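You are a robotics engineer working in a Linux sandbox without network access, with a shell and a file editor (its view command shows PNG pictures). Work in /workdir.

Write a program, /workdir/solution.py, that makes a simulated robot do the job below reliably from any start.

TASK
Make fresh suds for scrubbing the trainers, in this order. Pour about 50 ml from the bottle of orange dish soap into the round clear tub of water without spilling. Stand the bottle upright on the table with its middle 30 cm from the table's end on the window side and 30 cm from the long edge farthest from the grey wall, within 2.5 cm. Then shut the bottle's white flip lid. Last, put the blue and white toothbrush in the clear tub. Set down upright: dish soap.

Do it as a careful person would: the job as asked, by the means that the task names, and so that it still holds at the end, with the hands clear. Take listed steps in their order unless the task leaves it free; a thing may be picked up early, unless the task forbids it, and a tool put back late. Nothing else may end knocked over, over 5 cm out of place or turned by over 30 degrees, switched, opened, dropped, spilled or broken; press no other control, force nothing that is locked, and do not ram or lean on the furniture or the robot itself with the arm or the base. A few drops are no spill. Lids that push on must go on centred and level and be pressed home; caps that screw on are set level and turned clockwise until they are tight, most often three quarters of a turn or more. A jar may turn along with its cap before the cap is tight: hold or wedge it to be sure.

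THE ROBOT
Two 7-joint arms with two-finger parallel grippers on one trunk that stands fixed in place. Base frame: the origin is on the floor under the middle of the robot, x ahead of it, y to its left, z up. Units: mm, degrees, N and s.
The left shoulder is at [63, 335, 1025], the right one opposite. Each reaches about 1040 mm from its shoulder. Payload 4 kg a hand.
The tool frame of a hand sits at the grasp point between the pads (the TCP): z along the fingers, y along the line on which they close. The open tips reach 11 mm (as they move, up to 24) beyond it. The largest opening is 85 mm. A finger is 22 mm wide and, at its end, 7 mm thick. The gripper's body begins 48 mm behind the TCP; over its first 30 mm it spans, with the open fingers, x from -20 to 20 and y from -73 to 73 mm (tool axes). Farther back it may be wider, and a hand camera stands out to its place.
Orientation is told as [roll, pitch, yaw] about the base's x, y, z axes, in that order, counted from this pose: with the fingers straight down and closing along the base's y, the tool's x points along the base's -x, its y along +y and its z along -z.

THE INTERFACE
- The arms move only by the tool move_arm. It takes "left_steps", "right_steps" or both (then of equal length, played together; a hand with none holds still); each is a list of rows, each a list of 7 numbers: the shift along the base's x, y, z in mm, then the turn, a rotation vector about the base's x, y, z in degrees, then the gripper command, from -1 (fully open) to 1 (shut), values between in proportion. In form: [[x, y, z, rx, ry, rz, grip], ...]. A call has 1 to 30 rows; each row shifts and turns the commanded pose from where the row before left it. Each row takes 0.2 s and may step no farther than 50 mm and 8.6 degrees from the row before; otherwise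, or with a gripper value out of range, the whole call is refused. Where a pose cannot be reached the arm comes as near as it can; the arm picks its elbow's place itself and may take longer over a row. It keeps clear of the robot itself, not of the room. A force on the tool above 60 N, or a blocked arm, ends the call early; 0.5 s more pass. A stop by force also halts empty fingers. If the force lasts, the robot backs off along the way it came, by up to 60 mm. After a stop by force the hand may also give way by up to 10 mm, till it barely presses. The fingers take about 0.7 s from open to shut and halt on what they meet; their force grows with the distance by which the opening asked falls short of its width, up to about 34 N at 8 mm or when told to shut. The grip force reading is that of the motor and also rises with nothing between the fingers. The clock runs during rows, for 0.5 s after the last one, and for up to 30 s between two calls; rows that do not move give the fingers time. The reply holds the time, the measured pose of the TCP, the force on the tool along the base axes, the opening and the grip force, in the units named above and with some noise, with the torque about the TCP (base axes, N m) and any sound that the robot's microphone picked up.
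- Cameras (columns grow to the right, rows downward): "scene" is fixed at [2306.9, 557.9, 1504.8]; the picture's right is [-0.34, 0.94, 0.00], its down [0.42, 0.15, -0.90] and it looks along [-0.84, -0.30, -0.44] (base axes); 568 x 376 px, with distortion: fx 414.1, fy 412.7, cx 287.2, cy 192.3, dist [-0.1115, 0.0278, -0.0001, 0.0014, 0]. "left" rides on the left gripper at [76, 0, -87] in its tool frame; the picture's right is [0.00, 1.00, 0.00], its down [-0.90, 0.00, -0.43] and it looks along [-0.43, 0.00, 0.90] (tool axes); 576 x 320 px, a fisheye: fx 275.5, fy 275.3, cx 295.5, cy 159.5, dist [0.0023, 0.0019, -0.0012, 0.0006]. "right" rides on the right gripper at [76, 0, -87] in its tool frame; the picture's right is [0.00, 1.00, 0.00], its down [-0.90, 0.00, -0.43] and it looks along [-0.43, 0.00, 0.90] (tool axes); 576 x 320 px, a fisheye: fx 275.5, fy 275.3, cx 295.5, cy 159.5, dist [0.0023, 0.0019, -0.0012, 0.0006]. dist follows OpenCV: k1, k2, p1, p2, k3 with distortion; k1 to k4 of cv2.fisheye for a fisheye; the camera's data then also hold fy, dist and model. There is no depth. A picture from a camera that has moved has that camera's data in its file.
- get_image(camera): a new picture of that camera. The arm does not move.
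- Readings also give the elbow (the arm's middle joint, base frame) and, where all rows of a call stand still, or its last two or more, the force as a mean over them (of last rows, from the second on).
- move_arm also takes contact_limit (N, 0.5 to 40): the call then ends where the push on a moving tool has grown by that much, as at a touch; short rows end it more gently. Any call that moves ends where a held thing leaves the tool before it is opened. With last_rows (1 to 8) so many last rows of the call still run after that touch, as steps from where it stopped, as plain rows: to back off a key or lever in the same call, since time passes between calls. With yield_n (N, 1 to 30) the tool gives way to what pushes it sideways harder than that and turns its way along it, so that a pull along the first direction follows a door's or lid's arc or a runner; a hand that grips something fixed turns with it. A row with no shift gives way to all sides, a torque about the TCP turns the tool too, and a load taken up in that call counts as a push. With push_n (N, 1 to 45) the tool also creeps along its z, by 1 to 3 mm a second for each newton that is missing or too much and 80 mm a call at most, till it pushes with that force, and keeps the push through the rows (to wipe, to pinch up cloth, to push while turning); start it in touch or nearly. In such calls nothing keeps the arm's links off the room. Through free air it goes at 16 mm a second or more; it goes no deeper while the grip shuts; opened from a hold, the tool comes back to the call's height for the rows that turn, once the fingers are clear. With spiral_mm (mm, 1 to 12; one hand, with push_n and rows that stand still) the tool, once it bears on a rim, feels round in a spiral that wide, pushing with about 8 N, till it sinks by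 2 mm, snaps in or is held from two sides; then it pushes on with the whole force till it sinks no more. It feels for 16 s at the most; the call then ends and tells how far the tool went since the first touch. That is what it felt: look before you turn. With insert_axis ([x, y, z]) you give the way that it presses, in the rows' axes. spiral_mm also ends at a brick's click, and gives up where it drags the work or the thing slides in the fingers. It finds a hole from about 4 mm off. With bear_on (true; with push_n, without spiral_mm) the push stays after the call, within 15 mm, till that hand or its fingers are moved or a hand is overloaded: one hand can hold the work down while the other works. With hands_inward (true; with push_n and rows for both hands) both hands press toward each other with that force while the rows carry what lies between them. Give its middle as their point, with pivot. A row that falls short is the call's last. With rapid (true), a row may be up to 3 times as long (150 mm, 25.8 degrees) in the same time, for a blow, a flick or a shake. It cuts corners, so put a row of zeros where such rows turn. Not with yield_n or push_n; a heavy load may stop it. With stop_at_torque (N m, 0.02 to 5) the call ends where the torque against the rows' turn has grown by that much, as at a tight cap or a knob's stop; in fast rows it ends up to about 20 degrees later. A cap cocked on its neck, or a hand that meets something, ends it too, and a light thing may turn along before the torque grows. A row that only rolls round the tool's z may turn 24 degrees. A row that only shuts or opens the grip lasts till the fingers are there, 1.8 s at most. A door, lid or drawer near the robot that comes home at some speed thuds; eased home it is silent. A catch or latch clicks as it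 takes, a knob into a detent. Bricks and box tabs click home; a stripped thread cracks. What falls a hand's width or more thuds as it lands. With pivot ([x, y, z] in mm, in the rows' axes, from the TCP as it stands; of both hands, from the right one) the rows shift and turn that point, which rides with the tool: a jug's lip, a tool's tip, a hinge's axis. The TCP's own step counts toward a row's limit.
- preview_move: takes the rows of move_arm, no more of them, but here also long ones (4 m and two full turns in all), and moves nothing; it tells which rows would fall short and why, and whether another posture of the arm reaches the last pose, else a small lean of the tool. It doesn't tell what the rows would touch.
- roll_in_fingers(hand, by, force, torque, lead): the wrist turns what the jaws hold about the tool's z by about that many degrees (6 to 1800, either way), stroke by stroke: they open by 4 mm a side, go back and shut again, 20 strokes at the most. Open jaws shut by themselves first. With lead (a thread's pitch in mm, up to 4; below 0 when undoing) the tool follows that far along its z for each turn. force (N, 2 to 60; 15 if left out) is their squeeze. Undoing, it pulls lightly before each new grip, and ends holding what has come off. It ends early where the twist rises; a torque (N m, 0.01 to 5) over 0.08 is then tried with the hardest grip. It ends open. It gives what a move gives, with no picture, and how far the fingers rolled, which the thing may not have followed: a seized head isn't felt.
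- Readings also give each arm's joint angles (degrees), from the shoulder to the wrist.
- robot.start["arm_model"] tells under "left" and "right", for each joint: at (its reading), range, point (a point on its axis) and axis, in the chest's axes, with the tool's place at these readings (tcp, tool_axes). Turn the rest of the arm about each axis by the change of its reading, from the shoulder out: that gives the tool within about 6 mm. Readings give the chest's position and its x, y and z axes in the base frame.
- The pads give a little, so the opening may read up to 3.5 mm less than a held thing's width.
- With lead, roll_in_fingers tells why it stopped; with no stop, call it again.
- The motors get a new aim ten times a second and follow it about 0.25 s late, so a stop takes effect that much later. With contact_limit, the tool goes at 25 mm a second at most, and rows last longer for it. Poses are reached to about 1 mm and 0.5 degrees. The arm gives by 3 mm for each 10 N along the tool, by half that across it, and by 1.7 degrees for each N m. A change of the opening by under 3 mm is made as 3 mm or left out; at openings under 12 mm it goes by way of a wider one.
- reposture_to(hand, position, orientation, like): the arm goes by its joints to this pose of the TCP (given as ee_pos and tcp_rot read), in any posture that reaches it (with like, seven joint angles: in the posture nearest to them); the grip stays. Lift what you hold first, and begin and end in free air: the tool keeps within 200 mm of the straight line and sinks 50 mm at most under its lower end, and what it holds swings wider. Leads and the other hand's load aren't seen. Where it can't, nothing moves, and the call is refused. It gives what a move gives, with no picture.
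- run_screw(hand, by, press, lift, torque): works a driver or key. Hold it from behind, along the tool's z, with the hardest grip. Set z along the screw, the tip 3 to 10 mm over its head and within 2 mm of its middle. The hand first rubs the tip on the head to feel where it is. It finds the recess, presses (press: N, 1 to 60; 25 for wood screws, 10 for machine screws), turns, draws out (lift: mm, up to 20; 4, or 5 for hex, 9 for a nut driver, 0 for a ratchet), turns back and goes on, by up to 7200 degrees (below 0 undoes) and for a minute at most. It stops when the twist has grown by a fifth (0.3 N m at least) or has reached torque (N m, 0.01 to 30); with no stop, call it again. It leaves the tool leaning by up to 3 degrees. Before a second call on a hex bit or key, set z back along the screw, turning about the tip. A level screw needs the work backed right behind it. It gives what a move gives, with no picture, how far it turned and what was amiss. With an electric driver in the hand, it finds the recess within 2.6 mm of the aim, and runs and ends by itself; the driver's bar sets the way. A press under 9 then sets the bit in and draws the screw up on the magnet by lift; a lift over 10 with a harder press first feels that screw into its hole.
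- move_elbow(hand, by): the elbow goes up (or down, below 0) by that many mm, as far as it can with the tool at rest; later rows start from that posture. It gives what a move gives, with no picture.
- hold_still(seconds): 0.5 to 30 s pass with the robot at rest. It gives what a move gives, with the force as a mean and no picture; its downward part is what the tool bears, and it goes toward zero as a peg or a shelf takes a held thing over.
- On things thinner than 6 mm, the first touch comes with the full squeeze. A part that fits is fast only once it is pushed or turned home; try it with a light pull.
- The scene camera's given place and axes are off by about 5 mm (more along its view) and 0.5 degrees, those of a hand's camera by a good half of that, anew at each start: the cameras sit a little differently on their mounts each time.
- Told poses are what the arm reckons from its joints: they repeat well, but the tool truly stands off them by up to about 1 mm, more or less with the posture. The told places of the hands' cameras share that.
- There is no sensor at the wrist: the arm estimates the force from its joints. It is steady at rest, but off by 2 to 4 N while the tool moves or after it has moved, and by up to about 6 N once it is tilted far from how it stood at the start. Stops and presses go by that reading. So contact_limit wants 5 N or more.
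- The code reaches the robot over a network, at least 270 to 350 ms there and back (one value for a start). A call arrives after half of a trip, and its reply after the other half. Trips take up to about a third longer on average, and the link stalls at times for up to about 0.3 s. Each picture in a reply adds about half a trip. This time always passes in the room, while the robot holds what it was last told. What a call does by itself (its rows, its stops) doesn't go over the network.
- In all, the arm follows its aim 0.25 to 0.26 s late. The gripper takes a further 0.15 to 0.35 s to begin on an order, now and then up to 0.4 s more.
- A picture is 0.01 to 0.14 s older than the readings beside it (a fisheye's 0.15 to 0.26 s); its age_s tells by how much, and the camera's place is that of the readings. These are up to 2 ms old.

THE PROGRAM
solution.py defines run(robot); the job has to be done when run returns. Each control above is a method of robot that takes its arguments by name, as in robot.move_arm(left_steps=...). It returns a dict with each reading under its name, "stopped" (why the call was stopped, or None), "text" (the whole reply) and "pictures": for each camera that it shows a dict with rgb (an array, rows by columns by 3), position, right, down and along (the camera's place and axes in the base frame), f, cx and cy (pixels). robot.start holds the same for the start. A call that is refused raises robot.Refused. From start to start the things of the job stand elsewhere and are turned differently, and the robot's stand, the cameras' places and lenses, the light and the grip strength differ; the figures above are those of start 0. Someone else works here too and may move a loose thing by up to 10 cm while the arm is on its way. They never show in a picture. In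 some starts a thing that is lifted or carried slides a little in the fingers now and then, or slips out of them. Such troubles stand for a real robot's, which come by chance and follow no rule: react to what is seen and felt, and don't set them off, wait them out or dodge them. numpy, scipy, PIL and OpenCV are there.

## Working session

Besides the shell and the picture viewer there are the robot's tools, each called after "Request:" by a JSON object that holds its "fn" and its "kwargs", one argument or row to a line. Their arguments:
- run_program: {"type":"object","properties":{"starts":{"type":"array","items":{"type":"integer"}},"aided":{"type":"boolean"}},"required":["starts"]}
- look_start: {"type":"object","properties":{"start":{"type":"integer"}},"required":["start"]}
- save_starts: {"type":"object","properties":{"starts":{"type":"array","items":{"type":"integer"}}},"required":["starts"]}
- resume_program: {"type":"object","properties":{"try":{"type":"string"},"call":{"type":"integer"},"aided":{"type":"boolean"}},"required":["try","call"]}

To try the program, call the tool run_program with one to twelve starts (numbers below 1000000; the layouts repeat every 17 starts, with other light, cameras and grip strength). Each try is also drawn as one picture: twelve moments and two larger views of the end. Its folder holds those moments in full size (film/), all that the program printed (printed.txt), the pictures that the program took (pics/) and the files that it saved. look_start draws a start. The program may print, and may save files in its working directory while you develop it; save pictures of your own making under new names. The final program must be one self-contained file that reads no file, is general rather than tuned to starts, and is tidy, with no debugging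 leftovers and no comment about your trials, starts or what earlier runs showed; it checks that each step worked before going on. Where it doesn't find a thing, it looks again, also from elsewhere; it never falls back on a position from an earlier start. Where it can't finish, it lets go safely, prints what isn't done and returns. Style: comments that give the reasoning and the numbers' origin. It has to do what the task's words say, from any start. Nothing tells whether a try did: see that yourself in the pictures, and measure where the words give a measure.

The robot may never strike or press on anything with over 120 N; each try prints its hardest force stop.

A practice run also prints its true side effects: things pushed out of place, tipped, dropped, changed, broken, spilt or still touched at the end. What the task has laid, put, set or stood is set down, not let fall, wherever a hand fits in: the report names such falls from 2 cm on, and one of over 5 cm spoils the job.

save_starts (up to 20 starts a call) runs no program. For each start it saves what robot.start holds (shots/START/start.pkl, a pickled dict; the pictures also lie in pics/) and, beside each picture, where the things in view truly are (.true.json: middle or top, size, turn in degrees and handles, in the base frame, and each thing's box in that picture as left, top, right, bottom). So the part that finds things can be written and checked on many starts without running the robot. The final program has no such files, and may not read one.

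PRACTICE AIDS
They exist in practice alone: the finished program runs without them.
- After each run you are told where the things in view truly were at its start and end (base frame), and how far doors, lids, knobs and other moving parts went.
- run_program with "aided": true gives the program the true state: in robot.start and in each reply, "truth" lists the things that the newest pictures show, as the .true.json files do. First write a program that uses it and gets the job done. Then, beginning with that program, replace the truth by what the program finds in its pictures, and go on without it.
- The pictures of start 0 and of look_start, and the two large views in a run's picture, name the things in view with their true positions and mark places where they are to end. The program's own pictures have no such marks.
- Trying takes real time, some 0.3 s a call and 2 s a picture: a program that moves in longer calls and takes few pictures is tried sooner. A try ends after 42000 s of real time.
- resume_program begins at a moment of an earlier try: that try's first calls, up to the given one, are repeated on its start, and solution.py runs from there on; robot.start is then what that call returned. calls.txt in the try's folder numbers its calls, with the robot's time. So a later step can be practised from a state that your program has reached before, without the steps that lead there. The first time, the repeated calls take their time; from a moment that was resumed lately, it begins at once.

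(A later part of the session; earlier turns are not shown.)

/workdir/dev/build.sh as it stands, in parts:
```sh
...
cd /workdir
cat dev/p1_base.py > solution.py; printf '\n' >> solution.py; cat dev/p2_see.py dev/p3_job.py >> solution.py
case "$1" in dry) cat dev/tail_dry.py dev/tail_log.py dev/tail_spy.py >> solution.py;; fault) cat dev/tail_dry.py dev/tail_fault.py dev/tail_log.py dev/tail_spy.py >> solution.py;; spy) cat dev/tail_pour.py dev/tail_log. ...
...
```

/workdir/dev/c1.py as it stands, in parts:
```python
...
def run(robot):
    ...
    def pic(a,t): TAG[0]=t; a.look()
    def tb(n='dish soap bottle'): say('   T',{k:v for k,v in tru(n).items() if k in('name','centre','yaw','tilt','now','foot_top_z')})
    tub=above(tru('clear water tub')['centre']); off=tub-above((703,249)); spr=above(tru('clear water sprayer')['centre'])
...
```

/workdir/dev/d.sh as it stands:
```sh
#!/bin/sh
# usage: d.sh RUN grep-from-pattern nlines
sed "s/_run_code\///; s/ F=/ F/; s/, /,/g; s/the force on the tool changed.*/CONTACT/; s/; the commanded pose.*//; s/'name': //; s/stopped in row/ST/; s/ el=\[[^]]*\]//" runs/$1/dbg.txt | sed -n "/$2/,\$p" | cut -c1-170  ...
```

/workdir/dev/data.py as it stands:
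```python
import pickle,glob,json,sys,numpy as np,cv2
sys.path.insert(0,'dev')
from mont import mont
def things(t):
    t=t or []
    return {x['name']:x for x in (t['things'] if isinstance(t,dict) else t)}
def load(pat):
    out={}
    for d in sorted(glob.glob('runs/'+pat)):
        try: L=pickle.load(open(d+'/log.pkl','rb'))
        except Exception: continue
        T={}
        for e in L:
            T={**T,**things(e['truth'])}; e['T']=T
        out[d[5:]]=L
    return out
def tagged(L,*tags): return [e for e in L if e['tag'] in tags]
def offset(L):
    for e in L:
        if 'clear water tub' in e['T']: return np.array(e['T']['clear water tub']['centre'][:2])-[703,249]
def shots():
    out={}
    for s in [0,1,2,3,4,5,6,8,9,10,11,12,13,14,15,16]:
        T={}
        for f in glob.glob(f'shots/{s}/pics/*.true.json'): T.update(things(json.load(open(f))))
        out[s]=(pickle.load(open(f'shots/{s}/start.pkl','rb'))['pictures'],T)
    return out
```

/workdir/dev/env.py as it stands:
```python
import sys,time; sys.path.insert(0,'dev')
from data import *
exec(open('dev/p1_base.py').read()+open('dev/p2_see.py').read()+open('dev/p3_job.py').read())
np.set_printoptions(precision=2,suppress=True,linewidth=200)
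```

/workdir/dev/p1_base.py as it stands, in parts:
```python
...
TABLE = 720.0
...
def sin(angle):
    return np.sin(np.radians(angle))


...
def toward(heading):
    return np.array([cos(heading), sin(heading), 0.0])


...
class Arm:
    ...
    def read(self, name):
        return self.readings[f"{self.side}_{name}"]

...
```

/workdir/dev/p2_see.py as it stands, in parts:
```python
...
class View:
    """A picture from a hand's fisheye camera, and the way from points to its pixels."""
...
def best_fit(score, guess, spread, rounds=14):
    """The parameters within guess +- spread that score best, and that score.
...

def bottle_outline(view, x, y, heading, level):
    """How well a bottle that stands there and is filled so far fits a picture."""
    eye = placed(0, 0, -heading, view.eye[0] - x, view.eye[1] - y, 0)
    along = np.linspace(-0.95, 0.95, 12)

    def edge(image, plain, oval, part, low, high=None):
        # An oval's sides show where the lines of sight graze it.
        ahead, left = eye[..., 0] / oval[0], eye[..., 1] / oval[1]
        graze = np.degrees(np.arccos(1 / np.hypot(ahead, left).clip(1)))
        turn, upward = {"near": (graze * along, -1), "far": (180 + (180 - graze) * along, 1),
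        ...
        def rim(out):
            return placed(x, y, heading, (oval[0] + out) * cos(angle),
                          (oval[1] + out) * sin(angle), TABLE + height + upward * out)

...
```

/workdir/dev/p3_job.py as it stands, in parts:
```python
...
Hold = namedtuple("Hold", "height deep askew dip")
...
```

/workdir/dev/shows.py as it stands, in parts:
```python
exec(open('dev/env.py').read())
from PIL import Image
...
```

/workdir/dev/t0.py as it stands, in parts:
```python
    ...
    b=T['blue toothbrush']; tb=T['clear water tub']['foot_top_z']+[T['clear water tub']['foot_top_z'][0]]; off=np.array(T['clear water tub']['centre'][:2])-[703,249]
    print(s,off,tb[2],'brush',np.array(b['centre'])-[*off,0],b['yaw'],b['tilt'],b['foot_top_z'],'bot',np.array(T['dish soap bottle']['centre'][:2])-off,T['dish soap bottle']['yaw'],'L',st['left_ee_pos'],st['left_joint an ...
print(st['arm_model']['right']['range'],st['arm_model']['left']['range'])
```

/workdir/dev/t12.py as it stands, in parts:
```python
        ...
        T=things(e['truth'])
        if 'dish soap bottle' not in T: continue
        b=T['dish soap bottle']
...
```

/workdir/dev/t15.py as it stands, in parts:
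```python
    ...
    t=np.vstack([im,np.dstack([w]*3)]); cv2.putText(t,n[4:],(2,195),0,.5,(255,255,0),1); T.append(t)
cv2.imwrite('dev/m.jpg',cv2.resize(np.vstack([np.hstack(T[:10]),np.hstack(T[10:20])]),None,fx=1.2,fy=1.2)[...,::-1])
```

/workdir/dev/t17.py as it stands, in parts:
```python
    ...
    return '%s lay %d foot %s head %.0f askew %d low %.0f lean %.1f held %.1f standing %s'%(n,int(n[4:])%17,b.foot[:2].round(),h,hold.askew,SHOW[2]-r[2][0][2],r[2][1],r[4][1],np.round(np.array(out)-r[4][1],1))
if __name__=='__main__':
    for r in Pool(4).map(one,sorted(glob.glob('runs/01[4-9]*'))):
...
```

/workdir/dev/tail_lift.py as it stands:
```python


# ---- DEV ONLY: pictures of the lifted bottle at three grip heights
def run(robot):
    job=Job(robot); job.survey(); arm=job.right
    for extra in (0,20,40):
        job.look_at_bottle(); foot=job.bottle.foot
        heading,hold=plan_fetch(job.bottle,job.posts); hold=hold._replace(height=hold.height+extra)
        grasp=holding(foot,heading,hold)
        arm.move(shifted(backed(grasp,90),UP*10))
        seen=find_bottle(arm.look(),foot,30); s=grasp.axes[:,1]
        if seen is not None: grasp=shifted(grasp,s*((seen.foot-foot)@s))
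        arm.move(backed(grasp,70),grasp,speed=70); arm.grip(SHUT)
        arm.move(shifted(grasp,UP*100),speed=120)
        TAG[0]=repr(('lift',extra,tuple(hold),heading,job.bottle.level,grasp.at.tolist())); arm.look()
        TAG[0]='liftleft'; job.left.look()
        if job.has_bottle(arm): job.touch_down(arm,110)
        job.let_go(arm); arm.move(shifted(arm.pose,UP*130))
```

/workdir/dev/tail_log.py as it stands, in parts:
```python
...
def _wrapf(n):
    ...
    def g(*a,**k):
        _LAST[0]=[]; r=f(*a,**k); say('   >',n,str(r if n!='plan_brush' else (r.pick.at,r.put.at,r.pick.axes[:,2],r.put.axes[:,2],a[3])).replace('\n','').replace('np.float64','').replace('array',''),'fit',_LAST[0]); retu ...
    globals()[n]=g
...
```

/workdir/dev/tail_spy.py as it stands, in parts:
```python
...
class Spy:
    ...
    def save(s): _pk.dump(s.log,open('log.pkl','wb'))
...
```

```bash
cd /workdir
cut -c1-230 runs/023_start12/dbg.txt | sed -n 1,30p; echo; sh dev/d.sh 014_start46 reposture 12
```

```text
#1 [3] t=3.3 survey/camera_forward 8 right p=[350.8, -136.5, 1166.2] F=[-0.1, -2.3, -1.7]  w=85.3 q=[50, 5, 19, 80, -2, 96, 2] el=[88, -305, 1444]  
#2 [5] t=6.4 survey/camera_forward 8 left p=[423.5, 177.2, 1141.5] F=[0.6, -0.9, 1.0]  w=85.3 q=[71, 17, 69, 78, -16, 95, 25] el=[111, 210, 1425]  
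#3 [8] t=9.2 survey/search/move 10 right p=[648.6, -250.3, 1159.6] F=[-1.0, -0.2, -0.3]  w=85.3 q=[30, 22, 32, 66, -11, 69, 0] el=[202, -256, 1414]  
#4 [10] PIC 3 right survey/search/look
   > find_goal [ 797.9 -291.9  720. ] fit [0.73]
#5 [11] PIC 4 right survey/search/look
   > find_bottle Bottle(foot=([ 603.6, -103.6,  720. ]), heading=-37.5965939556659, level=40.06757100706465) fit [0.94, 0.66]
#6 [14] t=13.3 survey/search/move 8 left p=[542.3, 280.3, 1115.9] F=[0.1, -0.6, 0.4]  w=85.3 q=[89, 3, 86, 102, -2, 46, -3] el=[72, 299, 1444]  
#7 [16] PIC 5 left survey/search/look
   > find_tub [705.1 150.4 720. ] fit [0.59]
#8 [18] PIC 6 right survey/search/look
#9 [20] PIC 7 left survey/search/look
   > find_sprayer [(577.0802215302602, 17.787291880345077, 42, 160), (571.1660461885086, 52.28399505654754, 16, 235.0), (577.0802215302602, 17.787291880345077, 16, 235.0), (582.9943968720119, -16.709411295857382, 16, 235.0)] fit [
#10 [27] t=23.0 survey/reposture reposture_to left p=[480.5, 199.9, 1135.5] F=[-1.2, 1.3, 4.1]  w=85.3 q=[-10, 20, 21, 119, 99, -94, -41] el=[202, 362, 1420]  
#11 [28] t=24.1 survey/reposture/move 1 left p=[479.2, 200.2, 1134.1] F=[-1.2, 2.1, 2.7]  w=85.3 q=[-10, 20, 21, 118, 100, -94, -41] el=[204, 362, 1419]  
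#12 [35] t=30.3 survey/reposture reposture_to right p=[700.0, -199.9, 1129.9] F=[6.7, -1.2, 0.5]  w=85.3 q=[-30, 28, -36, 113, 42, -35, -14] el=[222, -432, 1400]  
#13 [36] t=31.3 survey/reposture/move 1 right p=[700.1, -200.0, 1129.9] F=[6.8, -1.2, 0.5]  w=85.3 q=[-30, 28, -36, 113, 42, -35, -14] el=[222, -432, 1400]  
#14 [39] t=34.5 look_at_bottle/search/move 10 right p=[441.5, -125.1, 1010.9] F=[1.2, 0.7, 2.3]  w=85.3 q=[27, 10, -32, 143, -69, -51, 33] el=[127, -303, 1439]  
#15 [40] PIC 8 right look_at_bottle/search/look
   > find_bottle Bottle(foot=([ 614.4, -115.7,  720. ]), heading=-71.76582711724896, level=105.83172429766375) fit [0.81, 0.81]
   > plan_fetch (108.23417288275104, Hold(height=150.0, deep=-4.0, askew=0, dip=10.0)) fit []
#16 [43] t=37.0 move 16 right p=[448.6, -126.9, 1008.1] F=[2.1, 0.5, 0.2]  w=85.3 q=[11, 12, -46, 145, -62, -52, 31] el=[145, -321, 1437]  ['right hand out of reach, approached as far as the arm can: row 2 (row 2: joint 4 at its e
#17 [45] t=38.6 move 30 right p=[453.9, -127.3, 1007.0] F=[1.9, 1.0, 0.2]  w=85.3 q=[-13, 35, -86, 145, -66, -77, 45] el=[286, -395, 1374]  ['right hand out of reach, approached as far as the arm can: row 3 (row 3: joint 4 at its 
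#18 [46] t=39.7 move 22 right p=[455.4, -127.2, 1006.3] F=[2.0, -0.3, 0.3]  w=85.3 q=[-14, 35, -86, 145, -65, -77, 46] el=[287, -397, 1373]  ['right hand out of reach, approached as far as the arm can: row 1 (row 1: joint 4 at its
Traceback (most recent call last):
  File "solution.py", line 1284, in run
    try: _run(SPY)
         ~~~~^^^^^
  File "solution.py", line 1224, in run
    arm.move(shifted(backed(grasp,90),UP*10))

#10 [31] t=24.2 pour_soap/survey/reposture reposture_to left p=[479.6,200.6,1135.1] F[-0.3,-1.1,-0.6]  w=85.1 q=[-12,20,18,119,100,-93,-41]  
#11 [33] t=25.3 pour_soap/survey/reposture/move 1 left p=[480.6,199.3,1134.6] F[-0.6,-1.5,-1.1]  w=85.1 q=[-12,20,18,119,99,-93,-41]  
#12 [39] t=31.5 pour_soap/survey/reposture reposture_to right p=[699.5,-200.2,1129.6] F[-1.1,4.8,1.5]  w=85.1 q=[-30,27,-36,113,42,-35,-14]  
#13 [40] t=32.6 pour_soap/survey/reposture/move 1 right p=[700.5,-199.5,1130.7] F[-1.4,4.7,1.1]  w=85.1 q=[-30,27,-36,113,42,-35,-15]  
#14 [43] t=35.2 fetch_bottle/look_at_bottle/search/move 8 right p=[528.3,-255.8,1010.1] F[-0.9,3.6,1.6]  w=85.1 q=[-49,28,-32,116,115,-51,-50]  
#15 [45] PIC 8 right retry/fetch_bottle/look_at_bottle/search/look
   > find_bottle Bottle(foot=([ 608.2,-115.5, 720. ]),heading=-68.96819452794573,level=88.08805299552749) fit [0.88,0.74]
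   > plan_fetch (111.03180547205426,Hold(height=150.0,deep=-4.0,askew=0,dip=10.0)) fit []
#16 [49] t=39.2 pour_soap/retry/fetch_bottle/move 10 right p=[641.1,-201.5,894.9] F[-3.6,0.8,0.6]  w=85.1 q=[-18,86,-29,28,140,-110,-64]  
#17 [50] PIC 9 right pour_soap/retry/fetch_bottle/look
   > find_bottle Bottle(foot=([ 611.7,-119.1, 720. ]),heading=-69.92039970007649,level=90.10000549925627) fit [0.93,0.81]
#18 [54] t=42.9 pour_soap/retry/fetch_bottle/move 9 right p=[611.6,-118.4,871.0] F[-2.7,1.8,0.6]  w=85.1 q=[-17,82,-32,47,142,-94,-57]  
```

View /workdir/runs/023_start12/film.png

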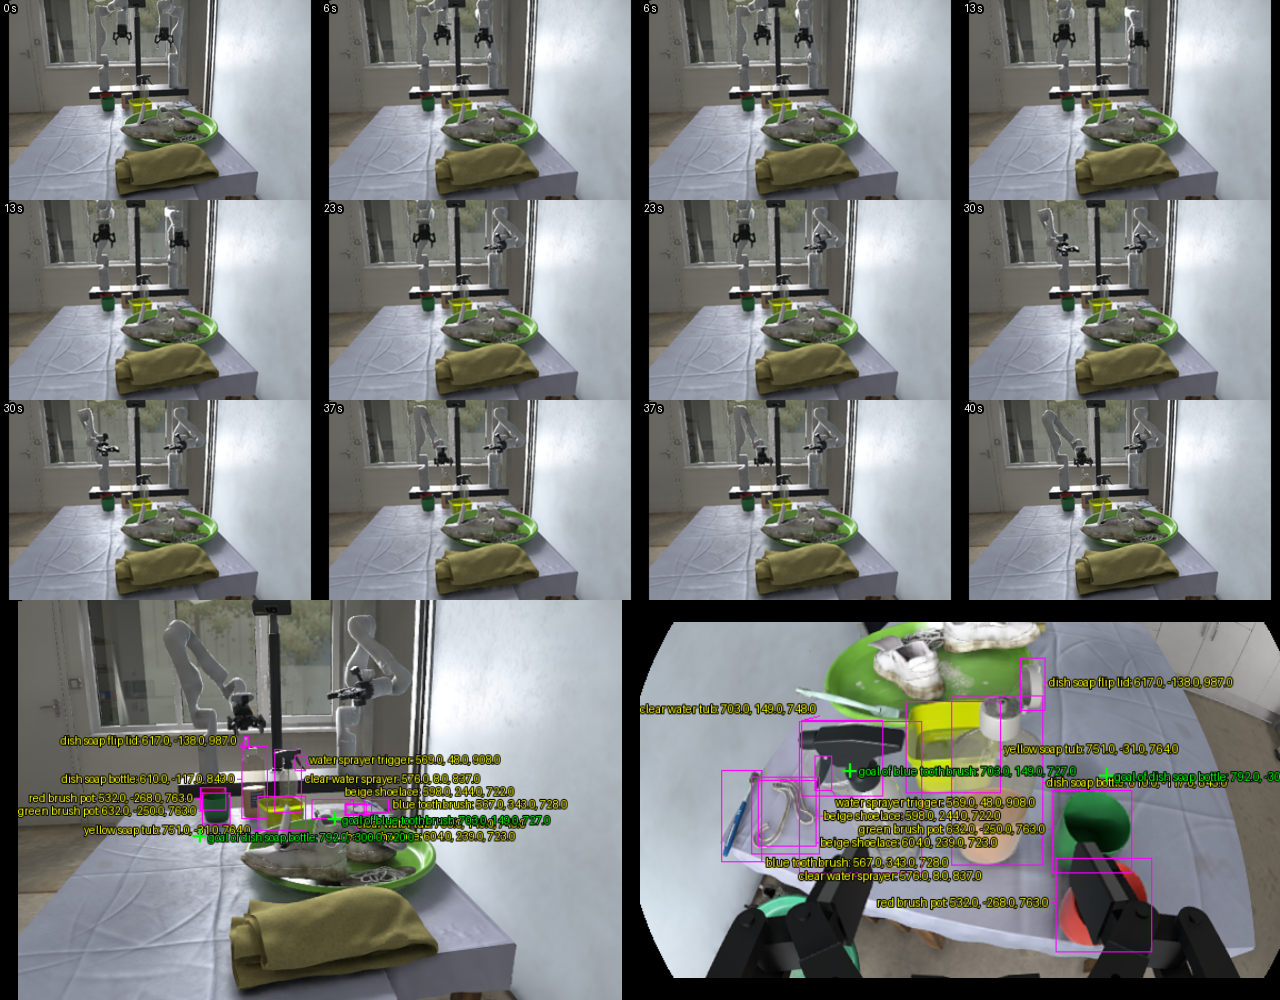

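```bash
cd /workdir
cat > dev/t18.py <<'EOF'
exec(open('dev/env.py').read())
import pickle,os
from PIL import Image
D=[]
for d in sorted(glob.glob('runs/023_*')):
    L=pickle.load(open(d+'/log.pkl','rb'))
    for i,e in enumerate(L):
        if e['tag'].startswith("('lift'"):
            tag=eval(e['tag'].replace('np.float64',''))
            tr=[x for ee in (e,L[i+1]) for x in (ee['truth']['things'] if isinstance(ee['truth'],dict) else ee['truth']) if x['name']=='dish soap bottle'][0]
            D.append(dict(n=os.path.basename(d),tag=tag,own=e['pic'],left=L[i+1]['pic'],true=e['state']['right_ee_pos'][2]-tr['foot_top_z'][0],tr=tr,state=e['state']))
if __name__=='__main__':
    for x in D: print(x['n'],x['tag'][1],round(x['true']),x['tr']['centre'],x['tr']['tilt'],x['state']['right_width'],round(x['tag'][4]))
    M=Image.new('RGB',(6*288,5*320))
    for k,x in enumerate(D[:30]): M.paste(Image.fromarray(np.asarray(x['own']['rgb'],np.uint8)).crop((150,0,438,320)),(288*(k%6),320*(k//6)))
    M.save('dev/m.jpg',quality=88)
EOF
python3 dev/t18.py
```

```text
023_start0 0 151 [610.0, -37.0, 942.0] 1 54.3 92
023_start0 20 172 [610.0, -36.0, 944.0] 1 54.3 89
023_start0 40 192 [611.0, -36.0, 942.0] 1 54.3 90
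023_start1 0 150 [795.0, -109.0, 944.0] 1 58.1 90
023_start1 20 173 [794.0, -108.0, 940.0] 0 57.2 89
023_start1 40 191 [792.0, -109.0, 942.0] 1 56.8 90
023_start10 0 151 [784.0, -77.0, 942.0] 0 58.5 119
023_start11 0 151 [597.0, -19.0, 943.0] 1 54.8 105
023_start2 0 192 [653.0, 90.0, 901.0] 0 54.0 97
023_start2 20 171 [654.0, 89.0, 943.0] 0 54.0 95
023_start2 40 190 [654.0, 89.0, 943.0] 0 54.0 97
023_start3 0 150 [634.0, 22.0, 944.0] 0 54.1 120
023_start3 20 170 [634.0, 23.0, 943.0] 0 56.1 119
023_start3 40 190 [635.0, 22.0, 944.0] 0 54.1 120
023_start4 0 150 [788.0, -160.0, 944.0] 0 59.5 120
023_start4 20 171 [786.0, -160.0, 943.0] 0 56.8 120
023_start4 40 190 [787.0, -159.0, 944.0] 0 56.8 121
023_start5 0 151 [788.0, -99.0, 944.0] 0 57.2 121
023_start5 20 172 [787.0, -98.0, 942.0] 0 56.8 120
023_start5 40 190 [787.0, -97.0, 942.0] 0 56.8 121
023_start6 0 151 [640.0, 7.0, 943.0] 0 53.9 101
023_start6 20 170 [640.0, 7.0, 942.0] 0 53.9 101
023_start6 40 190 [639.0, 7.0, 942.0] 0 53.9 101
023_start8 0 151 [644.0, -40.0, 942.0] 0 54.0 101
023_start8 20 170 [646.0, -40.0, 943.0] 1 54.0 100
023_start9 0 151 [600.0, 74.0, 943.0] 1 54.0 104
023_start9 20 172 [600.0, 77.0, 942.0] 1 54.0 104
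023_start9 40 191 [601.0, 78.0, 944.0] 1 54.4 104
```

View /workdir/dev/m.jpg

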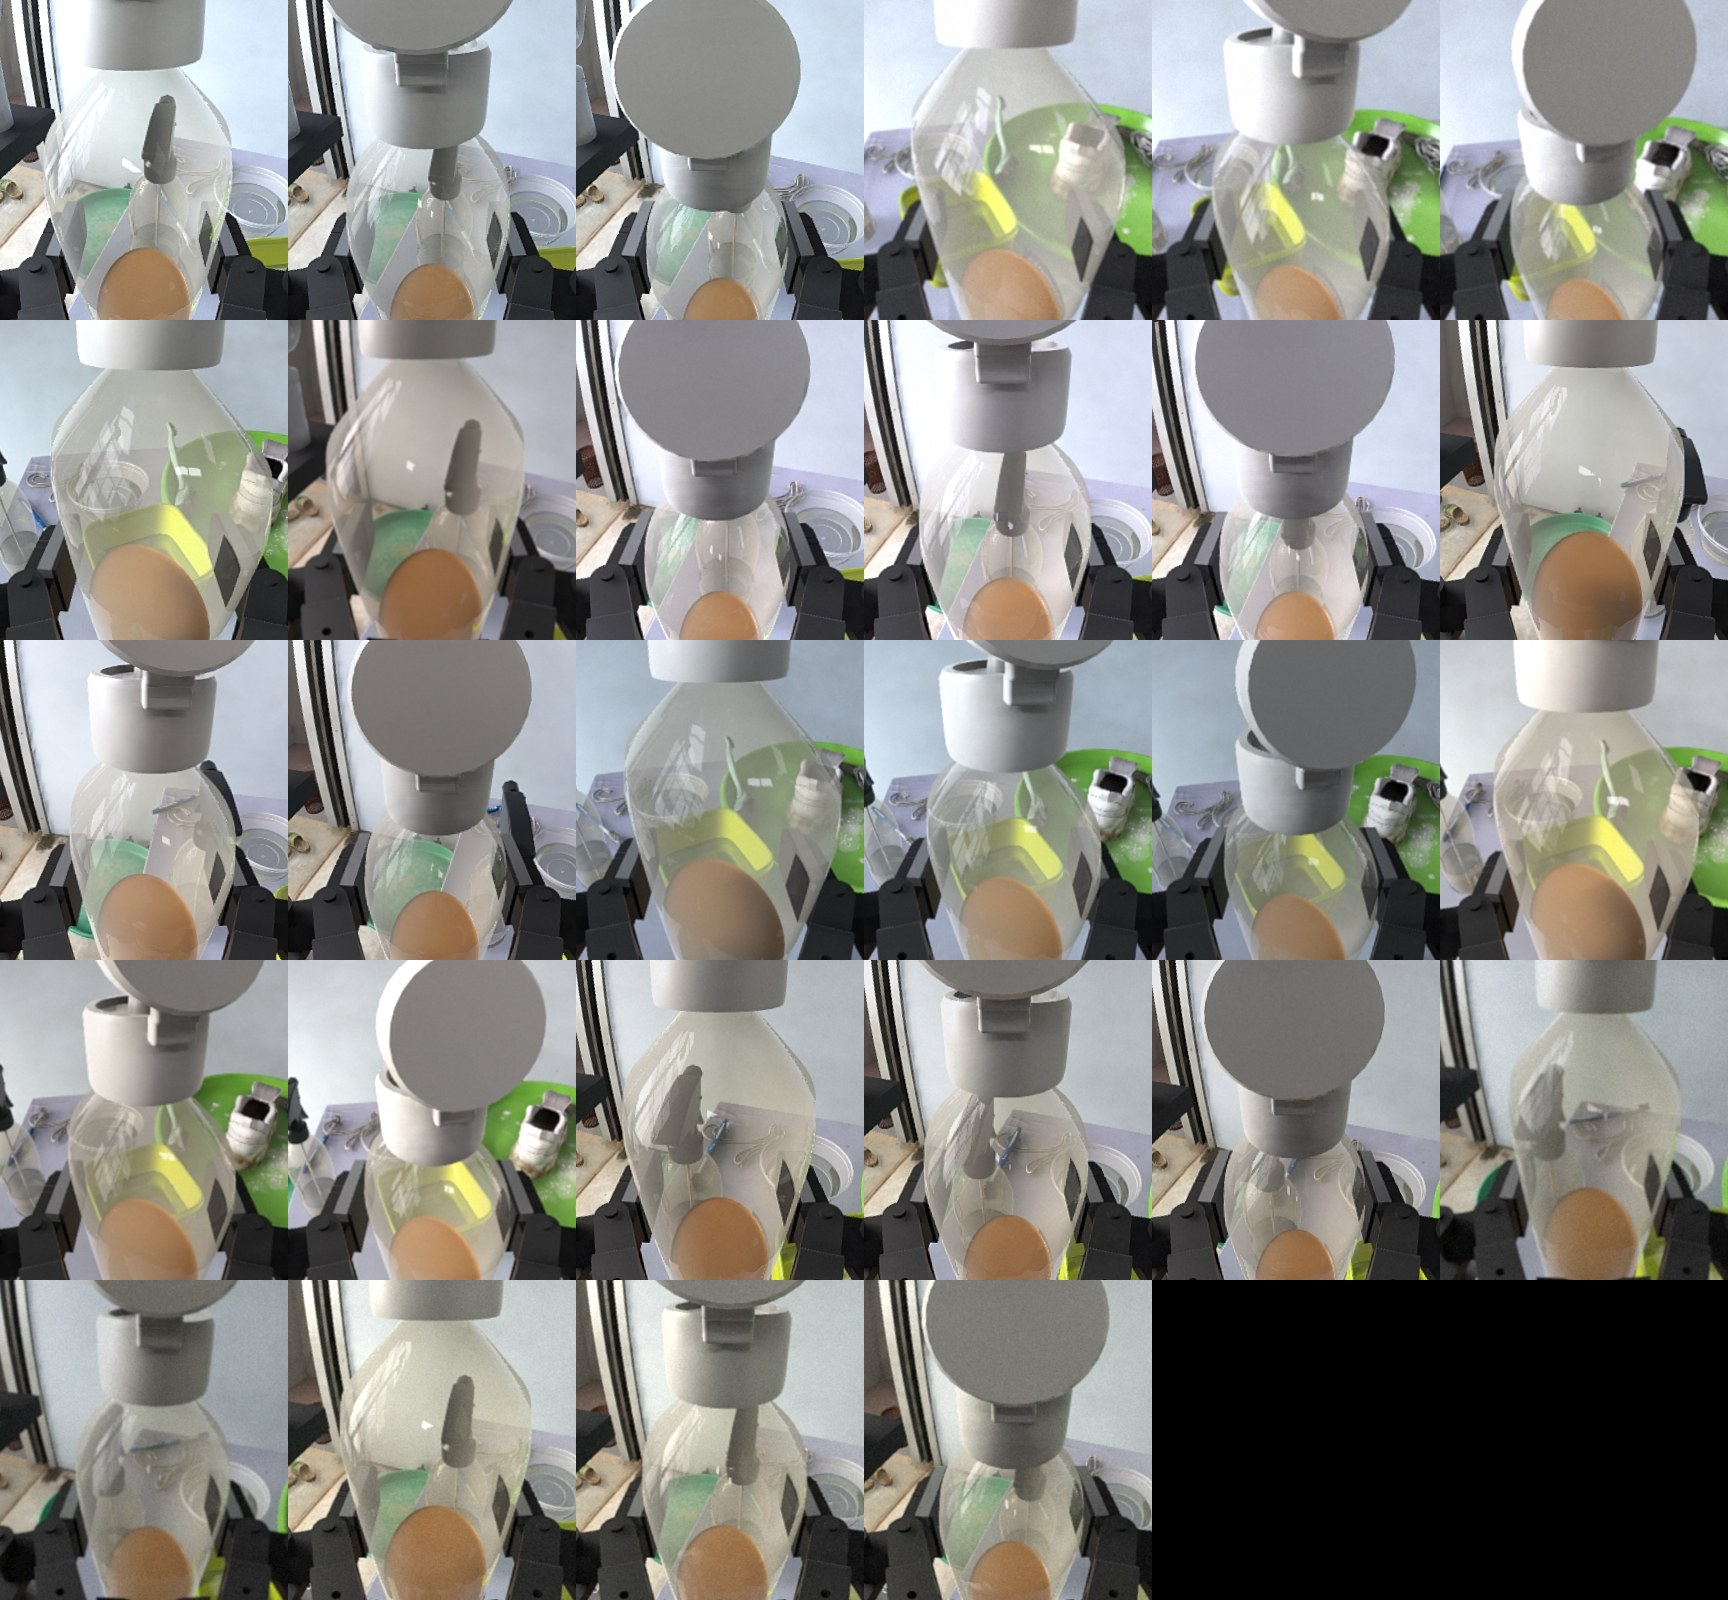

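```bash
cd /workdir; python3 - <<'EOF'
s=open('dev/p2_see.py').read()
s=s.replace('''def bottle_outline(view, x, y, heading, level):
    """How well a bottle that stands there and is filled so far fits a picture."""''','''def bottle_outline(view, x, y, heading, level, foot=TABLE):
    """How well an upright bottle that is there and is filled so far fits a picture."""''')
s=s.replace("(oval[1] + out) * sin(angle), TABLE + height + upward * out)","(oval[1] + out) * sin(angle), foot + height + upward * out)")
open('dev/p2_see.py','w').write(s)
EOF
cat > dev/t19.py <<'EOF'
exec(open('dev/t18.py').read().split("if __name__")[0])
from multiprocessing import Pool
def f(x):
    _,extra,hold,heading,level,g=x['tag']; hold=Hold(*hold); g=np.array(g)
    foot=g-hold.deep*toward(heading+hold.askew); tcp=x['state']['right_ee_pos'][2]
    out=[]
    for cam in('own','left'):
        v=View(x[cam])
        def score(x,y,h,grip): return bottle_outline(v,x,y,h,level,tcp-grip)
        p,fit=best_fit(score,[*foot[:2],heading,170],[3,3,15,40],rounds=8)
        out+= [p[3]-x['true'],fit]
    return (x['n'],round(x['true']),np.round(out,2))
for r in Pool(4).map(f,D): print(*r)
EOF
time python3 dev/t19.py
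```

```text
023_start0 151 [ 3.07  0.41 -3.27  0.78]
023_start0 172 [ 3.78  0.39 -5.19  0.74]
023_start0 192 [11.94  0.34 -6.33  0.72]
023_start1 150 [-1.03  0.4   0.77  0.72]
023_start1 173 [2.38 0.37 0.43 0.73]
023_start1 191 [5.92 0.32 0.32 0.73]
023_start10 151 [-1.39  0.45 12.8   0.7 ]
023_start11 151 [-2.45  0.49 -4.71  0.79]
023_start2 192 [ 6.01  0.34 -3.42  0.74]
023_start2 171 [ 1.95  0.38 -0.78  0.65]
023_start2 190 [4.13 0.34 1.7  0.65]
023_start3 150 [ 0.45  0.52 -5.    0.78]
023_start3 170 [ 0.61  0.44 -5.24  0.81]
023_start3 190 [ 1.18  0.4  -5.29  0.77]
023_start4 150 [-1.79  0.46 -0.74  0.71]
023_start4 171 [-1.6   0.46  0.65  0.75]
023_start4 190 [4.21 0.42 0.5  0.71]
023_start5 151 [ 4.05  0.47 -1.36  0.7 ]
023_start5 172 [2.61 0.46 0.47 0.78]
023_start5 190 [4.01 0.4  2.39 0.75]
023_start6 151 [ 0.33  0.43 -7.59  0.75]
023_start6 170 [ 0.82  0.39 -7.41  0.73]
023_start6 190 [ 6.18  0.34 -5.09  0.73]
023_start8 151 [-0.44  0.45  4.41  0.71]
023_start8 170 [-1.81  0.42  1.81  0.71]
023_start9 151 [-2.51  0.49 -5.99  0.79]
023_start9 172 [-1.01  0.43 -1.97  0.8 ]
023_start9 191 [-0.41  0.38 -1.76  0.78]
real	0m11.348s
user	0m20.202s
sys	0m0.944s
```

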